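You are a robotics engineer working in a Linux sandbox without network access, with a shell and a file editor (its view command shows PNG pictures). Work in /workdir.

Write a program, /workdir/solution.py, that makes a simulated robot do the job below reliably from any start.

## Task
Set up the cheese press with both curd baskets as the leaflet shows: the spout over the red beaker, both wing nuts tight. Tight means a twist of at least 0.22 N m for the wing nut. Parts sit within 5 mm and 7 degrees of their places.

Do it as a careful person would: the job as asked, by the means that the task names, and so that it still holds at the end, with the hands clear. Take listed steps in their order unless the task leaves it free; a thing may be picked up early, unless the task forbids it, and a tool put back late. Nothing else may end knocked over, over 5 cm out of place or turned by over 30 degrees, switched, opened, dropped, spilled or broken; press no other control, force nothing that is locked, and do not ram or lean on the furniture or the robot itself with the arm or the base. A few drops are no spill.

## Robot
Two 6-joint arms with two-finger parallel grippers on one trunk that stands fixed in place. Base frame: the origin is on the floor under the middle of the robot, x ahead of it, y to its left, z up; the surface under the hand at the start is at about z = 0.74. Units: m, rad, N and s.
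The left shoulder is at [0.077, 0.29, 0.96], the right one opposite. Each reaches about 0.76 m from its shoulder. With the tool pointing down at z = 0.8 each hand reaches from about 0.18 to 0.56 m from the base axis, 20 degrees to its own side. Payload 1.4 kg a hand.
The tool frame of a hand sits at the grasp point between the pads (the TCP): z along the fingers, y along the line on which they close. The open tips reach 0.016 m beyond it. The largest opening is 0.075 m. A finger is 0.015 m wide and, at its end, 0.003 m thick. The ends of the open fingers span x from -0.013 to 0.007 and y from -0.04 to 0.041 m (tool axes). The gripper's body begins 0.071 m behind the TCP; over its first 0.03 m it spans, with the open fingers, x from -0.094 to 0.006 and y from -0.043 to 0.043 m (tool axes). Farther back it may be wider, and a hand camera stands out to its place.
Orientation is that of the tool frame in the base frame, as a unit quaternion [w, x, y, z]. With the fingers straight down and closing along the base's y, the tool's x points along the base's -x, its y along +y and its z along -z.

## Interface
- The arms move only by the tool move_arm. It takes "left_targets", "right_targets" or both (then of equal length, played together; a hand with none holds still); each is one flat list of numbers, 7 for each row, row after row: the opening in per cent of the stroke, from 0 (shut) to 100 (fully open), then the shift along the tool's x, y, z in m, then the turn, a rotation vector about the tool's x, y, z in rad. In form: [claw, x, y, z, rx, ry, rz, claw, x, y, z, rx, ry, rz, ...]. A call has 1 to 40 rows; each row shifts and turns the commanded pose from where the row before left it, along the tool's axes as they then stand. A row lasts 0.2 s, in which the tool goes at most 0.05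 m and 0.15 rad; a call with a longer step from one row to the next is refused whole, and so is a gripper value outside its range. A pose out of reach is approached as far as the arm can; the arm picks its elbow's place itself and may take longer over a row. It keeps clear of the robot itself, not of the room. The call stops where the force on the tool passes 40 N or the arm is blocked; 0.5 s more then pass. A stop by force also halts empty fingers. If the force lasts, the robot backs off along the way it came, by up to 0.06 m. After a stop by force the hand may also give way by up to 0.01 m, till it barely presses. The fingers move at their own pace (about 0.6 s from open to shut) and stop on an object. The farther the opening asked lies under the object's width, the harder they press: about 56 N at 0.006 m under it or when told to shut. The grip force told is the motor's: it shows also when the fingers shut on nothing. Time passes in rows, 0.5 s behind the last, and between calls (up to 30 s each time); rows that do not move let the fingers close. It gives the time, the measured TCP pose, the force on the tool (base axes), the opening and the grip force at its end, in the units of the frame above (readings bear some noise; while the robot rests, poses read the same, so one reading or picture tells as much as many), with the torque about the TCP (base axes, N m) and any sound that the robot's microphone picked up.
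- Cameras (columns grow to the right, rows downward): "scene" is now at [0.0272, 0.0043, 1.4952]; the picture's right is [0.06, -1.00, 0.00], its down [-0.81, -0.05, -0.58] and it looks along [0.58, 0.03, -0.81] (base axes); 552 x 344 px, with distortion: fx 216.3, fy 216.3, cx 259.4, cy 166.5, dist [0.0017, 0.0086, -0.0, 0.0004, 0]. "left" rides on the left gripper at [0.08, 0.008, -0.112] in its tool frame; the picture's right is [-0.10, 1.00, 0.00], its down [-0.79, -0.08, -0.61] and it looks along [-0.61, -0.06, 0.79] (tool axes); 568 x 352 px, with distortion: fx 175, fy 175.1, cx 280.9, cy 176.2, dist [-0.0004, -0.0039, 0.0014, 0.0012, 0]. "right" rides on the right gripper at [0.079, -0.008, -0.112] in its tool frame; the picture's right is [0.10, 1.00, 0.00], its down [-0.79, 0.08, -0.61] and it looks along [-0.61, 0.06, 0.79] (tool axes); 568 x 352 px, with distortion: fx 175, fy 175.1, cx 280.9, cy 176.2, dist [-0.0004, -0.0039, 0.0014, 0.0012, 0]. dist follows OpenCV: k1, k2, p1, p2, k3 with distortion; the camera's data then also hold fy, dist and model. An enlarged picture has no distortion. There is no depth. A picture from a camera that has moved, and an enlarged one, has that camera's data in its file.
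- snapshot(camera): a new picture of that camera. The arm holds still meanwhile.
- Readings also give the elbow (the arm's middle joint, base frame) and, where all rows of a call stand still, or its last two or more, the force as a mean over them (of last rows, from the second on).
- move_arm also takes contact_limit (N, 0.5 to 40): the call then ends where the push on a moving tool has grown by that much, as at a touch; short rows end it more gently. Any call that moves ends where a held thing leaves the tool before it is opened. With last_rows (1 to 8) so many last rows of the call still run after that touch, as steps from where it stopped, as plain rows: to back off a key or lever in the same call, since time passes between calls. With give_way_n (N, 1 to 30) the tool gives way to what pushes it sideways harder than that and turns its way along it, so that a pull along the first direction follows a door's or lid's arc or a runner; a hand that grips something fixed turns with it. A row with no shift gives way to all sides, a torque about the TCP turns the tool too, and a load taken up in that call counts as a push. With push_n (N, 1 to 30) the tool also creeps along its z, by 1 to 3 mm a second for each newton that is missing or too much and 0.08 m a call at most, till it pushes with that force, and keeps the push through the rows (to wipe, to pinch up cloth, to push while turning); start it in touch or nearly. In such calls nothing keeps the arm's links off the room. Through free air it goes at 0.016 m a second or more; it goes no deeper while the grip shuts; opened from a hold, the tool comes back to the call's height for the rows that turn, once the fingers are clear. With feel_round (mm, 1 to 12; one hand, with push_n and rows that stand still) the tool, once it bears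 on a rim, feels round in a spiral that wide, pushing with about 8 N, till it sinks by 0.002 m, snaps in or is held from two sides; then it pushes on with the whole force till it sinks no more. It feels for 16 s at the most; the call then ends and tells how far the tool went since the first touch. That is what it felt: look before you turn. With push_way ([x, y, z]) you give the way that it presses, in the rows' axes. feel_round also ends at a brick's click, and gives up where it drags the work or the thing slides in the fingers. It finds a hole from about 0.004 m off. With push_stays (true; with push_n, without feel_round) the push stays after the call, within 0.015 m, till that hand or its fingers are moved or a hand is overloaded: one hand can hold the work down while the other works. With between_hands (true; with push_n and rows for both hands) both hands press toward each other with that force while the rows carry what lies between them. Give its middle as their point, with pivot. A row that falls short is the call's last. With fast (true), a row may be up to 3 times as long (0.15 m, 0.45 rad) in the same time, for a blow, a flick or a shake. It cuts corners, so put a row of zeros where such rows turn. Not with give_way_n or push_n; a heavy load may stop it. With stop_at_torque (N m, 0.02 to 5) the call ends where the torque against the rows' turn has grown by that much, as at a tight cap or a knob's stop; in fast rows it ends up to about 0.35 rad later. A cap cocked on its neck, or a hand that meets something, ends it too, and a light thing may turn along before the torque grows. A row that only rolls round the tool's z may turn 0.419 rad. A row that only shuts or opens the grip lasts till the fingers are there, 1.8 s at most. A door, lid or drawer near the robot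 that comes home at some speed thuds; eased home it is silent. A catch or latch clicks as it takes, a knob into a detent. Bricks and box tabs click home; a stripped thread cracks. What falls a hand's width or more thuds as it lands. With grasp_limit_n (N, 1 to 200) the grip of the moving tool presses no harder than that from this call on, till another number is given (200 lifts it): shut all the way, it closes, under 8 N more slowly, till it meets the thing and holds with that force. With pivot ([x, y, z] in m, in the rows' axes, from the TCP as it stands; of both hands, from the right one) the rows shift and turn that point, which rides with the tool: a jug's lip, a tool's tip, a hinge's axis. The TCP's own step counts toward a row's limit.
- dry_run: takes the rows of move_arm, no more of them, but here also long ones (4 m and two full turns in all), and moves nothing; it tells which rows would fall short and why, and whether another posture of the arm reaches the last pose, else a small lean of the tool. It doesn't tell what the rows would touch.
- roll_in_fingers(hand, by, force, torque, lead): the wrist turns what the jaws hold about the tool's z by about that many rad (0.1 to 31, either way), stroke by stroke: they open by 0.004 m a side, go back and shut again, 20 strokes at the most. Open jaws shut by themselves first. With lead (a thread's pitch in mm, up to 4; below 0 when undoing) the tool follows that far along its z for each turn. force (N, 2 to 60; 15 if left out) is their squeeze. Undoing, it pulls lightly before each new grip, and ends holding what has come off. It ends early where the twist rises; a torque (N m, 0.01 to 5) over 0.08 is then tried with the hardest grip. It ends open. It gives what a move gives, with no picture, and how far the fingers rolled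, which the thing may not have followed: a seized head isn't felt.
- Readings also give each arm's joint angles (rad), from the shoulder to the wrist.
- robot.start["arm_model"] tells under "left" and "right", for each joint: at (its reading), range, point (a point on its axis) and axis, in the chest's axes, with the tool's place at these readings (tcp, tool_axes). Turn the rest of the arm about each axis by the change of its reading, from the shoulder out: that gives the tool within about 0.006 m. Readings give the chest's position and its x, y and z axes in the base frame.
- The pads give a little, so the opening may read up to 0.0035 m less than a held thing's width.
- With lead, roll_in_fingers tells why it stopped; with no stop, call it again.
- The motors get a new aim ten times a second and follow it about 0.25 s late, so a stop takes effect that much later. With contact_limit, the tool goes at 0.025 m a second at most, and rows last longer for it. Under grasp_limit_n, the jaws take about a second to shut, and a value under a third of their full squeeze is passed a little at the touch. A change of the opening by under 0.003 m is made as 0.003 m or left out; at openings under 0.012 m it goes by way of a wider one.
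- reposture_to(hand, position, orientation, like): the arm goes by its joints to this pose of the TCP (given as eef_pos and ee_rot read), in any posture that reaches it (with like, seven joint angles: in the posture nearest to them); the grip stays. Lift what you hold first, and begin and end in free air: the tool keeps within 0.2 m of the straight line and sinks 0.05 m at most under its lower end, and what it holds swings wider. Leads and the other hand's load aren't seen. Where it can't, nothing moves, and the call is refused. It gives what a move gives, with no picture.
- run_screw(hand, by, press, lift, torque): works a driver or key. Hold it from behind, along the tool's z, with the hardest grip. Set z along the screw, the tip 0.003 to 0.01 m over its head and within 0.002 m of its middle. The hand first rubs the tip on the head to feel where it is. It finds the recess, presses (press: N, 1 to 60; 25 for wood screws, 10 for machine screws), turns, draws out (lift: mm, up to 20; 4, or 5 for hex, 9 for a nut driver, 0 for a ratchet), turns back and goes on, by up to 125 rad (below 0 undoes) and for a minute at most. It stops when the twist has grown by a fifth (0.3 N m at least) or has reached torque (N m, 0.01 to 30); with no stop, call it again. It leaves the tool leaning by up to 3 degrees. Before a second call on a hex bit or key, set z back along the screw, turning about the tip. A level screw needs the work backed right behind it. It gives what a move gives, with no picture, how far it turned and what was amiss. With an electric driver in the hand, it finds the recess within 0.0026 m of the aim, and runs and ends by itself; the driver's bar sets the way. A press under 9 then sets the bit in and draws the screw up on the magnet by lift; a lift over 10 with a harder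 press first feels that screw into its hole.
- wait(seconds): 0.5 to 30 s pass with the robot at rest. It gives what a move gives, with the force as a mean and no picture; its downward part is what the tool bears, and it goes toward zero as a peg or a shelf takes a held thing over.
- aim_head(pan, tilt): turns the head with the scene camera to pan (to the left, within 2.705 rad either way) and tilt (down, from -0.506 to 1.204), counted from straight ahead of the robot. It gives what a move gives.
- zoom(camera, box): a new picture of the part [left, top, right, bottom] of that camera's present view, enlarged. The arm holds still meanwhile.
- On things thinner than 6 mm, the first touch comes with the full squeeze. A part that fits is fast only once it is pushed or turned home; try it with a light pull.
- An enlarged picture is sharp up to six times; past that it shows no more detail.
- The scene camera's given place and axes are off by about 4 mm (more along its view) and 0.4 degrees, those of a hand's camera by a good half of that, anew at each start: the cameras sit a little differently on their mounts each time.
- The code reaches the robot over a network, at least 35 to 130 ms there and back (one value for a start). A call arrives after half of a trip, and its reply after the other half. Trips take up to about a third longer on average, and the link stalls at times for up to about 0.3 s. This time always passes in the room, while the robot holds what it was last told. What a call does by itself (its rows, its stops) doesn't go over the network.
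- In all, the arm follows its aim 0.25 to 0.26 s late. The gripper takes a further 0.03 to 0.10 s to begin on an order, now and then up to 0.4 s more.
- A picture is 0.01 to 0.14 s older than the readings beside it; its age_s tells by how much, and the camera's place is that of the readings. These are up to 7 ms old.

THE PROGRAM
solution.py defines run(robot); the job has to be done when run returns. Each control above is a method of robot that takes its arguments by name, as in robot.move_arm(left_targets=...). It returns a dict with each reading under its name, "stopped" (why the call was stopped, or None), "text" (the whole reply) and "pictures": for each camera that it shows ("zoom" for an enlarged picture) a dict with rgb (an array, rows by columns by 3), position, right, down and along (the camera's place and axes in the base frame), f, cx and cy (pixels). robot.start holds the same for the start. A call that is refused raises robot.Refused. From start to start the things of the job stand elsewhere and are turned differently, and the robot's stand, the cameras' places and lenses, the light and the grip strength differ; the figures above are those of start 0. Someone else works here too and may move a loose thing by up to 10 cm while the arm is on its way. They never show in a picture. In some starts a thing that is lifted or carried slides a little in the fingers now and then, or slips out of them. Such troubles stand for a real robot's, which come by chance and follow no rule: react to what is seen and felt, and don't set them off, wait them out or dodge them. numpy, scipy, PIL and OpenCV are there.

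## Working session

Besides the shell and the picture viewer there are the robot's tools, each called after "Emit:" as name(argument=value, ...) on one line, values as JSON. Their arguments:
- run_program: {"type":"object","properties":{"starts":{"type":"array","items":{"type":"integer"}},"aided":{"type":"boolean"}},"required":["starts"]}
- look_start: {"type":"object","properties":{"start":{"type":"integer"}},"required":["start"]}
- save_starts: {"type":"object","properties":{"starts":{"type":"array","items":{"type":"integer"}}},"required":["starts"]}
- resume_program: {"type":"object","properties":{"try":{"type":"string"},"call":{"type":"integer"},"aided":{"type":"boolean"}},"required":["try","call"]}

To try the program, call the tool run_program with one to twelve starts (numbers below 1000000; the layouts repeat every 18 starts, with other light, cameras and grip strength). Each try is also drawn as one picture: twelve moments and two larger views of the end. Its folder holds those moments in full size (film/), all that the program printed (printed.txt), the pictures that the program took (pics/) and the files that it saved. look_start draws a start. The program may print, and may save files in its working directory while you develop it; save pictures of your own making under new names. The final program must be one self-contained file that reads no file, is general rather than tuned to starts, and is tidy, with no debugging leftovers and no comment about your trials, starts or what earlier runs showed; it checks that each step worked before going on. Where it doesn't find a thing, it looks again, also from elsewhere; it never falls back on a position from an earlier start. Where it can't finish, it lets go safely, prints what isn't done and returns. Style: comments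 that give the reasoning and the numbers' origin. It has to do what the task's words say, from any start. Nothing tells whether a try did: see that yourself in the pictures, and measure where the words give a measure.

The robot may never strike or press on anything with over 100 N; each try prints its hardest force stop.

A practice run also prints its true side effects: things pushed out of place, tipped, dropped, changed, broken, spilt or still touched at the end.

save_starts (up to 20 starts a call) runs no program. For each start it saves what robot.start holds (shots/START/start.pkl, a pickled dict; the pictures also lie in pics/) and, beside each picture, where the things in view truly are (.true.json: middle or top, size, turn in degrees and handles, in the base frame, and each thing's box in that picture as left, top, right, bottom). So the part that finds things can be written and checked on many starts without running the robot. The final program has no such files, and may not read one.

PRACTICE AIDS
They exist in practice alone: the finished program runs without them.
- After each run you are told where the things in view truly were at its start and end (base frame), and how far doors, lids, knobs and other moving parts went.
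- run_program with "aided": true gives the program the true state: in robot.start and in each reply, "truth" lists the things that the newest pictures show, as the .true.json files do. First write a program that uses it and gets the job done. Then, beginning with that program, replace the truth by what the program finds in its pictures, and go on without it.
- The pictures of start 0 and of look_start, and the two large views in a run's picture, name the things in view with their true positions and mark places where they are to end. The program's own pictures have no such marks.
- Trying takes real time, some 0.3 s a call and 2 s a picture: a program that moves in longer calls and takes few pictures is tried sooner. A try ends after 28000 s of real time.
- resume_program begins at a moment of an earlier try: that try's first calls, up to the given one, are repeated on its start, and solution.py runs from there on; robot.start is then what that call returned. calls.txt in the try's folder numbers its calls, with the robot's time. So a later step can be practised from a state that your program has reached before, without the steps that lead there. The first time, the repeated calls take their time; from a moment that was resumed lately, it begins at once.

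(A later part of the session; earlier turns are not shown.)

Emit:
run_program(starts=[96,97,98,99,100,101,102,103,104,105,106,107])

```text
start 96: the program ran to its end; ended at 1890 s after 1730 calls; force stops 0; side effects: none; picture: runs/045_start96/film.png
truly, at the start (base frame, m): press base middle [0.502, 0.063, 0.851], turned -96.0 degrees; whey beaker middle [0.349, 0.096, 0.756], turned -36.0 degrees; spouted tray middle [0.362, -0.14, 0.749], turned -96.0 degrees; drip plate middle [0.56, -0.153, 0.752], turned -62.0 degrees; curd basket middle [0.34, 0.27, 0.766], turned -73.0 degrees; wooden follower middle [0.429, 0.508, 0.756], turned -114.0 degrees; curd basket middle [0.5, 0.255, 0.766], turned -90.0 degrees; wooden follower middle [0.579, 0.402, 0.756], turned 132.0 degrees; press bar middle [0.394, -0.347, 0.749], turned 8.0 degrees; steel washer middle [0.47, -0.268, 0.757], turned -90.0 degrees; steel washer middle [0.517, -0.268, 0.757], turned -90.0 degrees; wing nut middle [0.553, -0.328, 0.748], turned 17.0 degrees; wing nut middle [0.273, 0.056, 0.748], turned -99.0 degrees; parts board middle [0.445, -0.268, 0.748], turned -90.0 degrees
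truly, at the end (base frame, m): press base middle [0.502, 0.062, 0.851], turned -96.0 degrees; whey beaker middle [0.444, 0.068, 0.779], turned -22.0 degrees; spouted tray middle [0.515, 0.062, 0.807], turned -97.0 degrees; drip plate middle [0.526, 0.059, 0.866], turned -59.0 degrees; curd basket middle [0.526, 0.06, 0.827], turned 139.0 degrees; wooden follower middle [0.527, 0.059, 0.845], turned -171.0 degrees; curd basket middle [0.527, 0.06, 0.891], turned -75.0 degrees; wooden follower middle [0.526, 0.059, 0.909], turned 97.0 degrees; press bar middle [0.526, 0.059, 0.934], turned 84.0 degrees; steel washer middle [0.517, -0.028, 0.943], turned -129.0 degrees; steel washer middle [0.536, 0.148, 0.944], turned 22.0 degrees; wing nut middle [0.535, 0.147, 0.956], turned 115.0 degrees; wing nut middle [0.517, -0.028, 0.956], turned -160.0 degrees
The press is set up.

start 97: the program ran to its end; ended at 1944 s after 1902 calls; force stops 0; side effects: none; picture: runs/045_start97/film.png
truly, at the start (base frame, m): press base middle [0.526, 0.05, 0.851], turned -90.0 degrees; whey beaker middle [0.341, 0.142, 0.756], turned 155.0 degrees; spouted tray middle [0.42, -0.15, 0.749], turned -86.0 degrees; drip plate middle [0.647, -0.155, 0.752], turned 85.0 degrees; curd basket middle [0.385, 0.316, 0.766], turned 2.0 degrees; wooden follower middle [0.382, 0.474, 0.756], turned -30.0 degrees; curd basket middle [0.596, 0.243, 0.766], turned -159.0 degrees; wooden follower middle [0.622, 0.407, 0.756], turned 83.0 degrees; press bar middle [0.493, -0.438, 0.749], turned -62.0 degrees; steel washer middle [0.468, -0.254, 0.757], turned -89.0 degrees; steel washer middle [0.515, -0.253, 0.757], turned -89.0 degrees; wing nut middle [0.545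, -0.126, 0.748], turned 120.0 degrees; wing nut middle [0.352, -0.35, 0.748], turned 38.0 degrees; parts board middle [0.443, -0.255, 0.748], turned -89.0 degrees
truly, at the end (base frame, m): press base middle [0.51, 0.038, 0.851], turned -99.0 degrees; whey beaker middle [0.452, 0.047, 0.779], turned -125.0 degrees; spouted tray middle [0.523, 0.036, 0.807], turned -99.0 degrees; drip plate middle [0.535, 0.032, 0.866], turned 106.0 degrees; curd basket middle [0.535, 0.034, 0.827], turned -117.0 degrees; wooden follower middle [0.534, 0.033, 0.845], turned -40.0 degrees; curd basket middle [0.534, 0.033, 0.891], turned -147.0 degrees; wooden follower middle [0.534, 0.034, 0.909], turned 44.0 degrees; press bar middle [0.534, 0.034, 0.934], turned 81.0 degrees; steel washer middle [0.519, -0.053, 0.944], turned -126.0 degrees; steel washer middle [0.547, 0.121, 0.943], turned 15.0 degrees; wing nut middle [0.547, 0.121, 0.956], turned 18.0 degrees; wing nut middle [0.52, -0.053, 0.956], turned 126.0 degrees
Trouble: the drip plate is not where it was.
Trouble: the right arm was stopped in row 1 (right hand): the held thing left the tool; the commanded pose is now the measured one.
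The press is set up.

start 98: the program ran to its end; ended at 2103 s after 1910 calls; force stops 0; side effects: none; picture: runs/045_start98/film.png
truly, at the start (base frame, m): press base middle [0.446, 0.204, 0.851], turned -79.0 degrees; whey beaker middle [0.279, 0.246, 0.756], turned 130.0 degrees; spouted tray middle [0.407, 0.002, 0.749], turned -85.0 degrees; drip plate middle [0.334, -0.265, 0.752], turned -83.0 degrees; curd basket middle [0.336, 0.471, 0.766], turned 155.0 degrees; wooden follower middle [0.32, 0.655, 0.756], turned -40.0 degrees; curd basket middle [0.52, 0.421, 0.766], turned 3.0 degrees; wooden follower middle [0.617, 0.556, 0.756], turned -119.0 degrees; press bar middle [0.506, -0.235, 0.749], turned -103.0 degrees; steel washer middle [0.336, -0.113, 0.757], turned -96.0 degrees; steel washer middle [0.383, -0.117, 0.757], turned -96.0 degrees; wing nut middle [0.274, -0.116, 0.756], turned -51.0 degrees; wing nut middle [0.283, 0.035, 0.748], turned -9.0 degrees; parts board middle [0.311, -0.11, 0.748], turned -96.0 degrees
truly, at the end (base frame, m): press base middle [0.446, 0.204, 0.851], turned -79.0 degrees; whey beaker middle [0.389, 0.193, 0.779], turned 70.0 degrees; spouted tray middle [0.46, 0.206, 0.807], turned -79.0 degrees; drip plate middle [0.472, 0.208, 0.867], turned -18.0 degrees; curd basket middle [0.47, 0.208, 0.828], turned 58.0 degrees; wooden follower middle [0.471, 0.208, 0.846], turned -89.0 degrees; curd basket middle [0.471, 0.209, 0.892], turned -16.0 degrees; wooden follower middle [0.47, 0.208, 0.91], turned -159.0 degrees; press bar middle [0.471, 0.208, 0.935], turned 100.0 degrees; steel washer middle [0.454, 0.296, 0.945], turned -53.0 degrees; steel washer middle [0.485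, 0.122, 0.945], turned -54.0 degrees; wing nut middle [0.308, -0.142, 0.755], turned -108.0 degrees; wing nut middle [0.486, 0.122, 0.958], turned 8.0 degrees
Trouble: the left arm was stopped in row 5 (left hand): the held thing left the tool; the commanded pose is now the measured one.
Trouble: a wing nut is not found.
Trouble: a wing nut is not found.
Trouble: a wing nut is not found.
Trouble: a wing nut is not found.
Trouble: a wing nut is not found.
Trouble: a wing nut is not found.
Trouble: a wing nut is not found.
Trouble: neither hand gets a view.
Trouble: a wing nut is not found.
Given up: ten tries have failed.
Not done: the wing nut is not in place; the wing nuts are not tight.

start 99: the program ran to its end; ended at 1842 s after 1695 calls; force stops 0; side effects: none; picture: runs/045_start99/film.png
truly, at the start (base frame, m): press base middle [0.38, 0.067, 0.851], turned -10.0 degrees; whey beaker middle [0.317, 0.27, 0.756], turned 166.0 degrees; spouted tray middle [0.233, -0.132, 0.749], turned -97.0 degrees; drip plate middle [0.456, -0.124, 0.752], turned -81.0 degrees; curd basket middle [0.21, 0.293, 0.766], turned -175.0 degrees; wooden follower middle [0.278, 0.448, 0.756], turned 136.0 degrees; curd basket middle [0.455, 0.264, 0.766], turned 109.0 degrees; wooden follower middle [0.526, 0.427, 0.756], turned -2.0 degrees; press bar middle [0.339, -0.338, 0.749], turned -173.0 degrees; steel washer middle [0.356, -0.24, 0.757], turned -88.0 degrees; steel washer middle [0.403, -0.238, 0.757], turned -88.0 degrees; wing nut middle [0.239, -0.408, 0.748], turned 170.0 degrees; wing nut middle [0.547, -0.229, 0.748], turned 145.0 degrees; parts board middle [0.331, -0.24, 0.748], turned -88.0 degrees
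truly, at the end (base frame, m): press base middle [0.38, 0.068, 0.851], turned -10.0 degrees; whey beaker middle [0.368, 0.011, 0.779], turned 55.0 degrees; spouted tray middle [0.383, 0.082, 0.806], turned -10.0 degrees; drip plate middle [0.384, 0.093, 0.867], turned -87.0 degrees; curd basket middle [0.386, 0.093, 0.891], turned 52.0 degrees; wooden follower middle [0.384, 0.093, 0.845], turned 118.0 degrees; curd basket middle [0.384, 0.092, 0.827], turned 94.0 degrees; wooden follower middle [0.386, 0.092, 0.909], turned -53.0 degrees; press bar middle [0.384, 0.091, 0.934], turned -11.0 degrees; steel washer middle [0.47, 0.075, 0.944], turned -44.0 degrees; steel washer middle [0.297, 0.108, 0.944], turned -98.0 degrees; wing nut middle [0.47, 0.076, 0.957], turned -179.0 degrees; wing nut middle [0.297, 0.108, 0.956], turned 73.0 degrees
The press is set up.

start 100: the program ran to its end; ended at 1687 s after 1263 calls; force stops 0; side effects: none; picture: runs/045_start100/film.png
truly, at the start (base frame, m): press base middle [0.331, 0.072, 0.851], turned -88.0 degrees; whey beaker middle [0.506, 0.132, 0.756], turned -121.0 degrees; spouted tray middle [0.229, -0.134, 0.749], turned -105.0 degrees; drip plate middle [0.536, -0.047, 0.752], turned -83.0 degrees; curd basket middle [0.253, 0.281, 0.766], turned 4.0 degrees; wooden follower middle [0.288, 0.457, 0.756], turned -136.0 degrees; curd basket middle [0.47, 0.31, 0.766], turned 65.0 degrees; wooden follower middle [0.526, 0.464, 0.756], turned 173.0 degrees; press bar middle [0.404, -0.439, 0.749], turned 138.0 degrees; steel washer middle [0.452, -0.165, 0.757], turned -84.0 degrees; steel washer middle [0.498, -0.16, 0.757], turned -84.0 degrees; wing nut middle [0.18, 0.112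, 0.748], turned 65.0 degrees; wing nut middle [0.431, -0.292, 0.748], turned 162.0 degrees; parts board middle [0.427, -0.167, 0.748], turned -84.0 degrees
truly, at the end (base frame, m): press base middle [0.33, 0.071, 0.851], turned -89.0 degrees; whey beaker middle [0.271, 0.07, 0.779], turned -174.0 degrees; spouted tray middle [0.344, 0.073, 0.807], turned -89.0 degrees; drip plate middle [0.353, 0.072, 0.867], turned -12.0 degrees; curd basket middle [0.355, 0.074, 0.892], turned 150.0 degrees; wooden follower middle [0.353, 0.071, 0.846], turned 116.0 degrees; curd basket middle [0.353, 0.072, 0.828], turned -38.0 degrees; wooden follower middle [0.354, 0.074, 0.91], turned 84.0 degrees; press bar middle [0.355, 0.072, 0.935], turned -89.0 degrees; steel washer middle [0.356, -0.016, 0.945], turned -103.0 degrees; steel washer middle [0.352, 0.16, 0.945], turned -108.0 degrees; wing nut middle [0.18, 0.112, 0.748], turned 65.0 degrees; wing nut middle [0.356, -0.016, 0.957], turned -27.0 degrees
Trouble: the right arm was stopped in row 5 (right hand): the held thing left the tool; the commanded pose is now the measured one.
Trouble: neither arm can bring the wing nut to its place.
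Trouble: neither arm can bring the wing nut to its place.
Trouble: neither arm can bring the wing nut to its place.
Trouble: neither arm can bring the wing nut to its place.
Trouble: neither arm can bring the wing nut to its place.
Trouble: neither arm can bring the wing nut to its place.
Trouble: neither arm can bring the wing nut to its place.
Trouble: neither arm can bring the wing nut to its place.
Trouble: neither arm can bring the wing nut to its place.
Trouble: neither arm can bring the wing nut to its place.
Given up: ten tries have failed.
Not done: the wing nut is not in place; the wing nuts are not tight.

start 101: the program ran to its end; ended at 1773 s after 1631 calls; force stops 0; side effects: none; picture: runs/045_start101/film.png
truly, at the start (base frame, m): press base middle [0.426, 0.15, 0.851], turned -90.0 degrees; whey beaker middle [0.264, 0.215, 0.756], turned -106.0 degrees; spouted tray middle [0.305, -0.049, 0.749], turned -91.0 degrees; drip plate middle [0.499, -0.065, 0.752], turned -90.0 degrees; curd basket middle [0.41, 0.363, 0.766], turned -81.0 degrees; wooden follower middle [0.352, 0.537, 0.756], turned 167.0 degrees; curd basket middle [0.563, 0.355, 0.766], turned -1.0 degrees; wooden follower middle [0.49, 0.56, 0.756], turned -41.0 degrees; press bar middle [0.447, -0.3, 0.749], turned -178.0 degrees; steel washer middle [0.531, -0.205, 0.757], turned -81.0 degrees; steel washer middle [0.578, -0.197, 0.757], turned -81.0 degrees; wing nut middle [0.32, -0.204, 0.748], turned -130.0 degrees; wing nut middle [0.591, 0.114, 0.748], turned 38.0 degrees; parts board middle [0.506, -0.209, 0.748], turned -81.0 degrees
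truly, at the end (base frame, m): press base middle [0.426, 0.15, 0.851], turned -90.0 degrees; whey beaker middle [0.368, 0.151, 0.779], turned -16.0 degrees; spouted tray middle [0.439, 0.15, 0.807], turned -90.0 degrees; drip plate middle [0.453, 0.152, 0.866], turned -82.0 degrees; curd basket middle [0.451, 0.152, 0.827], turned -158.0 degrees; wooden follower middle [0.451, 0.152, 0.845], turned 104.0 degrees; curd basket middle [0.451, 0.151, 0.891], turned 3.0 degrees; wooden follower middle [0.45, 0.151, 0.909], turned -90.0 degrees; press bar middle [0.451, 0.151, 0.934], turned -90.0 degrees; steel washer middle [0.45, 0.062, 0.944], turned 18.0 degrees; steel washer middle [0.45, 0.239, 0.943], turned 23.0 degrees; wing nut middle [0.451, 0.062, 0.956], turned 60.0 degrees; wing nut middle [0.45, 0.238, 0.956], turned 44.0 degrees
Trouble: the right arm was stopped in row 1 (right hand): the held thing left the tool; the commanded pose is now the measured one.
The press is set up.

start 102: the program ran to its end; ended at 1792 s after 1568 calls; force stops 0; side effects: none; picture: runs/045_start102/film.png
truly, at the start (base frame, m): press base middle [0.469, 0.103, 0.851], turned -9.0 degrees; whey beaker middle [0.266, 0.124, 0.756], turned 55.0 degrees; spouted tray middle [0.323, -0.116, 0.749], turned -92.0 degrees; drip plate middle [0.541, -0.119, 0.752], turned -90.0 degrees; curd basket middle [0.355, 0.326, 0.766], turned 96.0 degrees; wooden follower middle [0.291, 0.499, 0.756], turned -62.0 degrees; curd basket middle [0.483, 0.357, 0.766], turned -107.0 degrees; wooden follower middle [0.46, 0.566, 0.756], turned 50.0 degrees; press bar middle [0.425, -0.275, 0.749], turned -1.0 degrees; steel washer middle [0.42, -0.218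, 0.757], turned -90.0 degrees; steel washer middle [0.467, -0.218, 0.757], turned -90.0 degrees; wing nut middle [0.481, -0.404, 0.748], turned -131.0 degrees; wing nut middle [0.288, -0.351, 0.748], turned 44.0 degrees; parts board middle [0.395, -0.218, 0.748], turned -90.0 degrees
truly, at the end (base frame, m): press base middle [0.469, 0.104, 0.851], turned -10.0 degrees; whey beaker middle [0.459, 0.046, 0.779], turned 26.0 degrees; spouted tray middle [0.471, 0.118, 0.807], turned -13.0 degrees; drip plate middle [0.475, 0.127, 0.866], turned -90.0 degrees; curd basket middle [0.474, 0.127, 0.827], turned 113.0 degrees; wooden follower middle [0.475, 0.127, 0.845], turned -111.0 degrees; curd basket middle [0.473, 0.126, 0.891], turned -134.0 degrees; wooden follower middle [0.473, 0.124, 0.909], turned 0.0 degrees; press bar middle [0.474, 0.127, 0.934], turned -10.0 degrees; steel washer middle [0.56, 0.112, 0.944], turned -41.0 degrees; steel washer middle [0.386, 0.142, 0.943], turned -111.0 degrees; wing nut middle [0.386, 0.142, 0.956], turned -71.0 degrees; wing nut middle [0.56, 0.113, 0.956], turned 123.0 degrees
The press is set up.

start 103: the program ran to its end; ended at 2022 s after 1924 calls; force stops 0; side effects: none; picture: runs/045_start103/film.png
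truly, at the start (base frame, m): press base middle [0.535, 0.074, 0.851], turned 0.0 degrees; whey beaker middle [0.336, -0.101, 0.756], turned 20.0 degrees; spouted tray middle [0.455, -0.156, 0.749], turned 102.0 degrees; drip plate middle [0.682, -0.137, 0.752], turned 129.0 degrees; curd basket middle [0.412, 0.261, 0.766], turned 156.0 degrees; wooden follower middle [0.42, 0.398, 0.756], turned 160.0 degrees; curd basket middle [0.683, 0.291, 0.766], turned -97.0 degrees; wooden follower middle [0.664, 0.454, 0.756], turned 7.0 degrees; press bar middle [0.447, -0.475, 0.749], turned 176.0 degrees; steel washer middle [0.502, -0.269, 0.757], turned -91.0 degrees; steel washer middle [0.549, -0.27, 0.757], turned -91.0 degrees; wing nut middle [0.68, -0.313, 0.748], turned 103.0 degrees; wing nut middle [0.333, -0.276, 0.748], turned -112.0 degrees; parts board middle [0.477, -0.269, 0.748], turned -91.0 degrees
truly, at the end (base frame, m): press base middle [0.499, 0.077, 0.851], turned -6.0 degrees; whey beaker middle [0.493, 0.019, 0.779], turned -16.0 degrees; spouted tray middle [0.501, 0.091, 0.807], turned -7.0 degrees; drip plate middle [0.502, 0.1, 0.866], turned 146.0 degrees; curd basket middle [0.501, 0.101, 0.827], turned 145.0 degrees; wooden follower middle [0.502, 0.099, 0.845], turned 163.0 degrees; curd basket middle [0.503, 0.098, 0.891], turned -127.0 degrees; wooden follower middle [0.502, 0.099, 0.909], turned -30.0 degrees; press bar middle [0.502, 0.1, 0.934], turned 174.0 degrees; steel washer middle [0.589, 0.091, 0.944], turned 13.0 degrees; steel washer middle [0.413, 0.109, 0.943], turned 19.0 degrees; wing nut middle [0.414, 0.109, 0.956], turned 100.0 degrees; wing nut middle [0.589, 0.092, 0.956], turned 55.0 degrees
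Trouble: the fingers met something on their way round the bar.
Trouble: the wing nut is not where it was.
The press is set up.

start 104: the program ran to its end; ended at 1793 s after 1623 calls; force stops 0; side effects: none; picture: runs/045_start104/film.png
truly, at the start (base frame, m): press base middle [0.379, 0.195, 0.851], turned -90.0 degrees; whey beaker middle [0.233, 0.275, 0.756], turned -50.0 degrees; spouted tray middle [0.263, -0.004, 0.749], turned -92.0 degrees; drip plate middle [0.502, -0.013, 0.752], turned -98.0 degrees; curd basket middle [0.251, 0.436, 0.766], turned 164.0 degrees; wooden follower middle [0.257, 0.568, 0.756], turned -156.0 degrees; curd basket middle [0.482, 0.416, 0.766], turned 30.0 degrees; wooden follower middle [0.391, 0.59, 0.756], turned 10.0 degrees; press bar middle [0.477, -0.271, 0.749], turned 121.0 degrees; steel washer middle [0.309, -0.118, 0.757], turned -94.0 degrees; steel washer middle [0.356, -0.121, 0.757], turned -94.0 degrees; wing nut middle [0.201, -0.188, 0.748], turned -79.0 degrees; wing nut middle [0.231, 0.131, 0.748], turned -7.0 degrees; parts board middle [0.284, -0.116, 0.748], turned -94.0 degrees
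truly, at the end (base frame, m): press base middle [0.379, 0.196, 0.851], turned -90.0 degrees; whey beaker middle [0.32, 0.197, 0.779], turned -10.0 degrees; spouted tray middle [0.393, 0.195, 0.807], turned -90.0 degrees; drip plate middle [0.404, 0.195, 0.866], turned -79.0 degrees; curd basket middle [0.404, 0.196, 0.827], turned 180.0 degrees; wooden follower middle [0.404, 0.196, 0.845], turned 163.0 degrees; curd basket middle [0.405, 0.195, 0.891], turned -45.0 degrees; wooden follower middle [0.404, 0.195, 0.909], turned -61.0 degrees; press bar middle [0.404, 0.197, 0.934], turned 90.0 degrees; steel washer middle [0.405, 0.284, 0.944], turned -34.0 degrees; steel washer middle [0.404, 0.108, 0.943], turned -55.0 degrees; wing nut middle [0.403, 0.108, 0.956], turned -149.0 degrees; wing nut middle [0.404, 0.284, 0.956], turned 30.0 degrees
The press is set up.

start 105: the program ran to its end; ended at 1839 s after 1809 calls; force stops 0; side effects: none; picture: runs/045_start105/film.png
truly, at the start (base frame, m): press base middle [0.465, 0.16, 0.851], turned -88.0 degrees; whey beaker middle [0.286, 0.47, 0.756], turned -174.0 degrees; spouted tray middle [0.347, -0.062, 0.749], turned -100.0 degrees; drip plate middle [0.625, -0.056, 0.752], turned -98.0 degrees; curd basket middle [0.386, 0.359, 0.766], turned -100.0 degrees; wooden follower middle [0.29, 0.579, 0.756], turned 70.0 degrees; curd basket middle [0.511, 0.386, 0.766], turned -177.0 degrees; wooden follower middle [0.5, 0.589, 0.756], turned -18.0 degrees; press bar middle [0.537, -0.318, 0.749], turned -104.0 degrees; steel washer middle [0.364, -0.176, 0.757], turned -81.0 degrees; steel washer middle [0.411, -0.169, 0.757], turned -81.0 degrees; wing nut middle [0.47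, -0.046, 0.748], turned 108.0 degrees; wing nut middle [0.279, 0.069, 0.748], turned -25.0 degrees; parts board middle [0.34, -0.18, 0.748], turned -81.0 degrees; leaflet middle [0.695, 0.281, 0.873], turned -86.0 degrees
truly, at the end (base frame, m): press base middle [0.465, 0.161, 0.851], turned -88.0 degrees; whey beaker middle [0.406, 0.159, 0.779], turned -126.0 degrees; spouted tray middle [0.478, 0.162, 0.807], turned -88.0 degrees; drip plate middle [0.492, 0.162, 0.866], turned -84.0 degrees; curd basket middle [0.49, 0.162, 0.827], turned -137.0 degrees; wooden follower middle [0.491, 0.162, 0.845], turned -40.0 degrees; curd basket middle [0.489, 0.162, 0.891], turned 103.0 degrees; wooden follower middle [0.488, 0.162, 0.909], turned -76.0 degrees; press bar middle [0.489, 0.162, 0.934], turned 92.0 degrees; steel washer middle [0.485, 0.25, 0.943], turned -32.0 degrees; steel washer middle [0.492, 0.074, 0.944], turned -67.0 degrees; wing nut middle [0.486, 0.25, 0.956], turned -108.0 degrees; wing nut middle [0.492, 0.074, 0.956], turned -118.0 degrees
Trouble: the beaker is not where it was.
Trouble: the left arm was stopped in row 8 (left hand): the held thing left the tool; the commanded pose is now the measured one.
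Trouble: the left arm was stopped in row 6 (left hand): the held thing left the tool; the commanded pose is now the measured one.
The press is set up.

start 106: the program ran to its end; ended at 1755 s after 1647 calls; force stops 0; side effects: none; picture: runs/045_start106/film.png
truly, at the start (base frame, m): press base middle [0.495, 0.032, 0.851], turned 4.0 degrees; whey beaker middle [0.286, 0.049, 0.756], turned -23.0 degrees; spouted tray middle [0.303, -0.157, 0.749], turned -84.0 degrees; drip plate middle [0.459, -0.155, 0.752], turned -177.0 degrees; curd basket middle [0.304, 0.227, 0.766], turned -7.0 degrees; wooden follower middle [0.359, 0.384, 0.756], turned -135.0 degrees; curd basket middle [0.426, 0.245, 0.766], turned -92.0 degrees; wooden follower middle [0.565, 0.255, 0.756], turned 6.0 degrees; press bar middle [0.382, -0.427, 0.749], turned 23.0 degrees; steel washer middle [0.425, -0.289, 0.757], turned -71.0 degrees; steel washer middle [0.469, -0.273, 0.757], turned -71.0 degrees; wing nut middle [0.609, -0.236, 0.748], turned 96.0 degrees; wing nut middle [0.259, -0.319, 0.748], turned 27.0 degrees; parts board middle [0.401, -0.297, 0.748], turned -71.0 degrees
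truly, at the end (base frame, m): press base middle [0.465, 0.039, 0.851], turned -4.0 degrees; whey beaker middle [0.462, -0.02, 0.779], turned -17.0 degrees; spouted tray middle [0.466, 0.052, 0.806], turned -4.0 degrees; drip plate middle [0.47, 0.06, 0.867], turned -133.0 degrees; curd basket middle [0.467, 0.059, 0.891], turned 79.0 degrees; wooden follower middle [0.468, 0.059, 0.845], turned -110.0 degrees; curd basket middle [0.468, 0.061, 0.827], turned -70.0 degrees; wooden follower middle [0.467, 0.059, 0.909], turned -29.0 degrees; press bar middle [0.466, 0.062, 0.934], turned -4.0 degrees; steel washer middle [0.554, 0.056, 0.944], turned 13.0 degrees; steel washer middle [0.379, 0.068, 0.944], turned 24.0 degrees; wing nut middle [0.379, 0.068, 0.956], turned 72.0 degrees; wing nut middle [0.554, 0.057, 0.957], turned 180.0 degrees
The press is set up.

start 107: the program ran to its end; ended at 1210 s after 1079 calls; force stops 0; side effects: curd nut is still touched; picture: runs/045_start107/film.png
truly, at the start (base frame, m): press base middle [0.372, 0.165, 0.851], turned -91.0 degrees; whey beaker middle [0.212, 0.256, 0.756], turned 18.0 degrees; spouted tray middle [0.281, -0.057, 0.749], turned -76.0 degrees; drip plate middle [0.492, -0.051, 0.752], turned -100.0 degrees; curd basket middle [0.264, 0.377, 0.766], turned -151.0 degrees; wooden follower middle [0.278, 0.543, 0.756], turned -35.0 degrees; curd basket middle [0.418, 0.379, 0.766], turned -79.0 degrees; wooden follower middle [0.467, 0.573, 0.756], turned 8.0 degrees; press bar middle [0.373, -0.363, 0.749], turned 133.0 degrees; steel washer middle [0.37, -0.168, 0.757], turned -90.0 degrees; steel washer middle [0.417, -0.168, 0.757], turned -90.0 degrees; wing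 nut middle [0.192, -0.22, 0.748], turned 149.0 degrees; wing nut middle [0.33, -0.22, 0.748], turned 13.0 degrees; parts board middle [0.345, -0.168, 0.748], turned -90.0 degrees; leaflet middle [0.73, 0.116, 0.873], turned -83.0 degrees
truly, at the end (base frame, m): press base middle [0.372, 0.166, 0.851], turned -91.0 degrees; whey beaker middle [0.314, 0.167, 0.779], turned -8.0 degrees; spouted tray middle [0.386, 0.165, 0.807], turned -91.0 degrees; drip plate middle [0.398, 0.165, 0.867], turned -79.0 degrees; curd basket middle [0.397, 0.165, 0.892], turned 13.0 degrees; wooden follower middle [0.397, 0.164, 0.846], turned -77.0 degrees; curd basket middle [0.398, 0.164, 0.828], turned -165.0 degrees; wooden follower middle [0.396, 0.165, 0.91], turned 7.0 degrees; press bar middle [0.397, 0.166, 0.935], turned -91.0 degrees; steel washer middle [0.397, 0.254, 0.944], turned -2.0 degrees; steel washer middle [0.394, 0.077, 0.946], turned -109.0 degrees; wing nut middle [0.32, -0.26, 0.972], turned -103.0 degrees; wing nut middle [0.398, 0.253, 0.957], turned 23.0 degrees; parts board middle [0.345, -0.168, 0.748], turned -90.0 degrees
Trouble: that spot on the table is not free.
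Trouble: the wing nut has slid too far in the fingers.
Trouble: the wing nut has slid too far in the fingers.
Trouble: the wing nut has slid too far in the fingers.
Trouble: the wing nut has slid too far in the fingers.
Trouble: the wing nut has slid too far in the fingers.
Trouble: the wing nut has slid too far in the fingers.
Trouble: the wing nut has slid too far in the fingers.
Trouble: the wing nut has slid too far in the fingers.
Trouble: the wing nut has slid too far in the fingers.
Given up: ten tries have failed.
Not done: the wing nut is not in place; the wing nuts are not tight.
```

```bash
cd /workdir
rm -f view/*; for s in 98 100 107; do ls runs/045_start$s/pics | wc -l; ls runs/045_start$s/pics | grep png | sort -n | tail -5 | tr '\n' ' '; ls runs/045_start$s/film | tr '\n' ' '; done; python - <<'P'
import cv2
im=cv2.imread('/workdir/runs/045_start98/film.png');print(im.shape);cv2.imwrite('/workdir/view/a.png',im)
P
```

```text
1814
1975_zoom.png 1976_zoom.png 1977_zoom.png 1978_zoom.png 1979_zoom.png 00_0s.png 01_48s.png 02_104s.png 03_209s.png 04_324s.png 05_494s.png 06_684s.png 07_843s.png 08_1038s.png 09_1426s.png 10_1770s.png 11_2103s.png 958
1318_zoom.png 1319_zoom.png 1320_zoom.png 1321_zoom.png 1324_zoom.png 00_0s.png 01_48s.png 02_91s.png 03_162s.png 04_249s.png 05_388s.png 06_534s.png 07_745s.png 08_922s.png 09_1139s.png 10_1342s.png 11_1687s.png 592
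1134_zoom.png 1135_zoom.png 1136_zoom.png 1137_zoom.png 1138_zoom.png 00_0s.png 01_31s.png 02_79s.png 03_133s.png 04_190s.png 05_294s.png 06_404s.png 07_618s.png 08_724s.png 09_846s.png 10_1043s.png 11_1210s.png (1000, 1280, 3)
```

View /workdir/view/a.png

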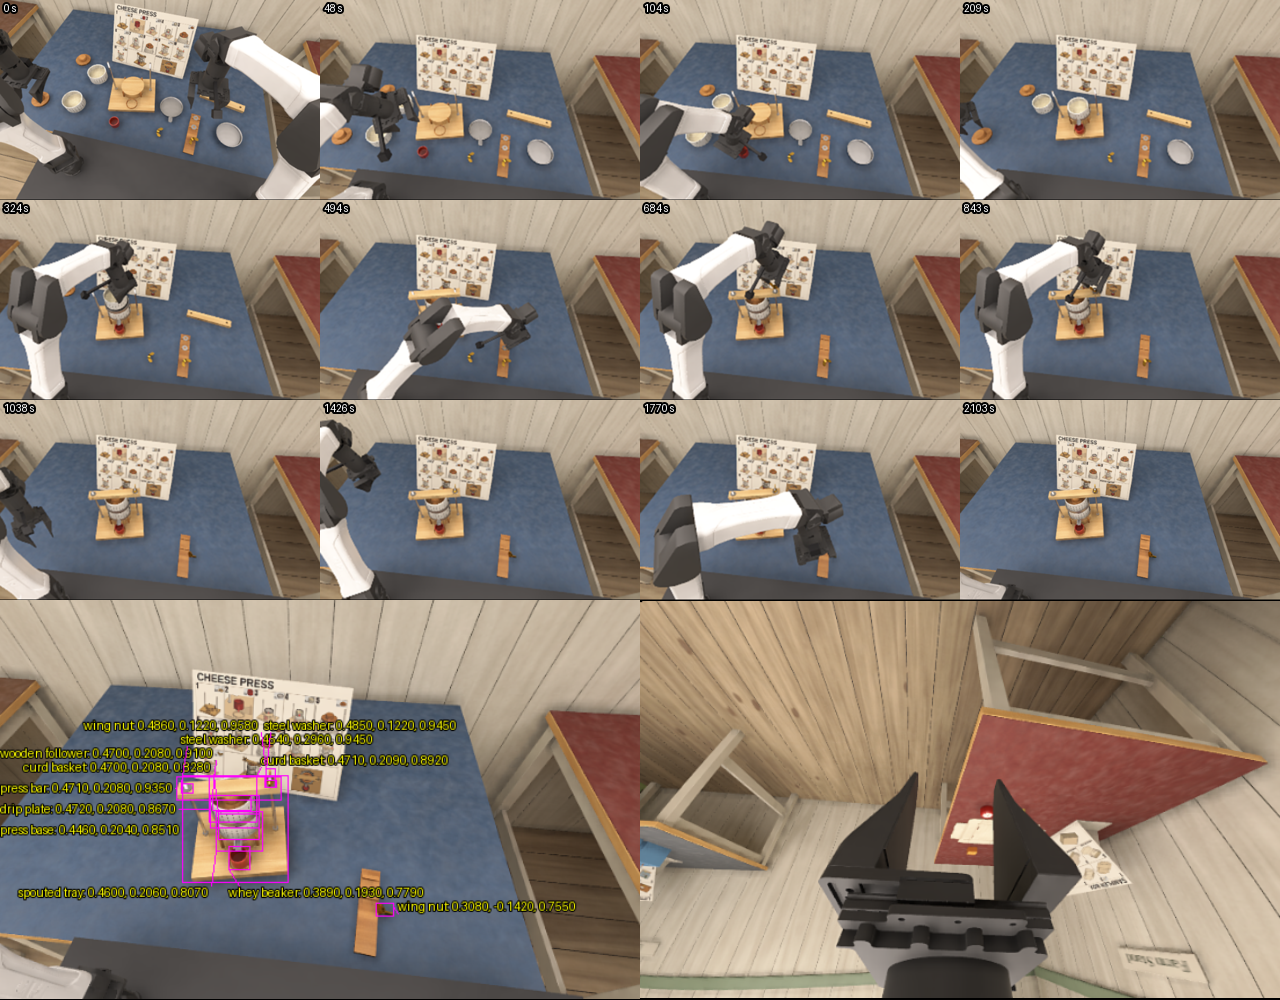

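```bash
cd /workdir && wc -l src/*.py && ls keep tools dev
```

```text
    36 src/s0_head.py
    88 src/s1_geometry.py
   194 src/s2_shapes.py
   115 src/s3_belief.py
   332 src/s4_arm.py
   217 src/s5_vision.py
   259 src/s6_world.py
   202 src/s6x_search.py
   175 src/s7_grasps.py
   117 src/s8_swing.py
   677 src/s9_job.py
  2412 total
dev:
__pycache__
core0.py
data.py
geo2.py
geo_parts.py
geo_press.py
hooks.py
kin0.py
lib.py
p48.py
plan_test.py
press_fit.pkl
t.py
t10.py
t11.py
t12.py
t13.py
t14.py
t15.py
t16.py
t17.py
t18.py
t19.py
t2.py
t20.py
t21.py
t22.py
t23.py
t24.py
t25.py
t26.py
t27.py
t28.py
t29.py
t3.py
t30.py
t31.py
t32.py
t33.py
t4.py
t40.py
t41.py
t42.py
t43.py
t44.py
t45.py
t46.py
t47.py
t48.py
t5.py
t6.py
t7.py
t8.py
t9.py
truth.py
vis0.py
x_roll.py

keep:
sol_045.py

tools:
both.sh
build.sh
innov.py
ins.py
lg.sh
mont.py
rolled.py
slides.py
stat_place.py
stub_fast.py
stub_full.py
sub.py
```

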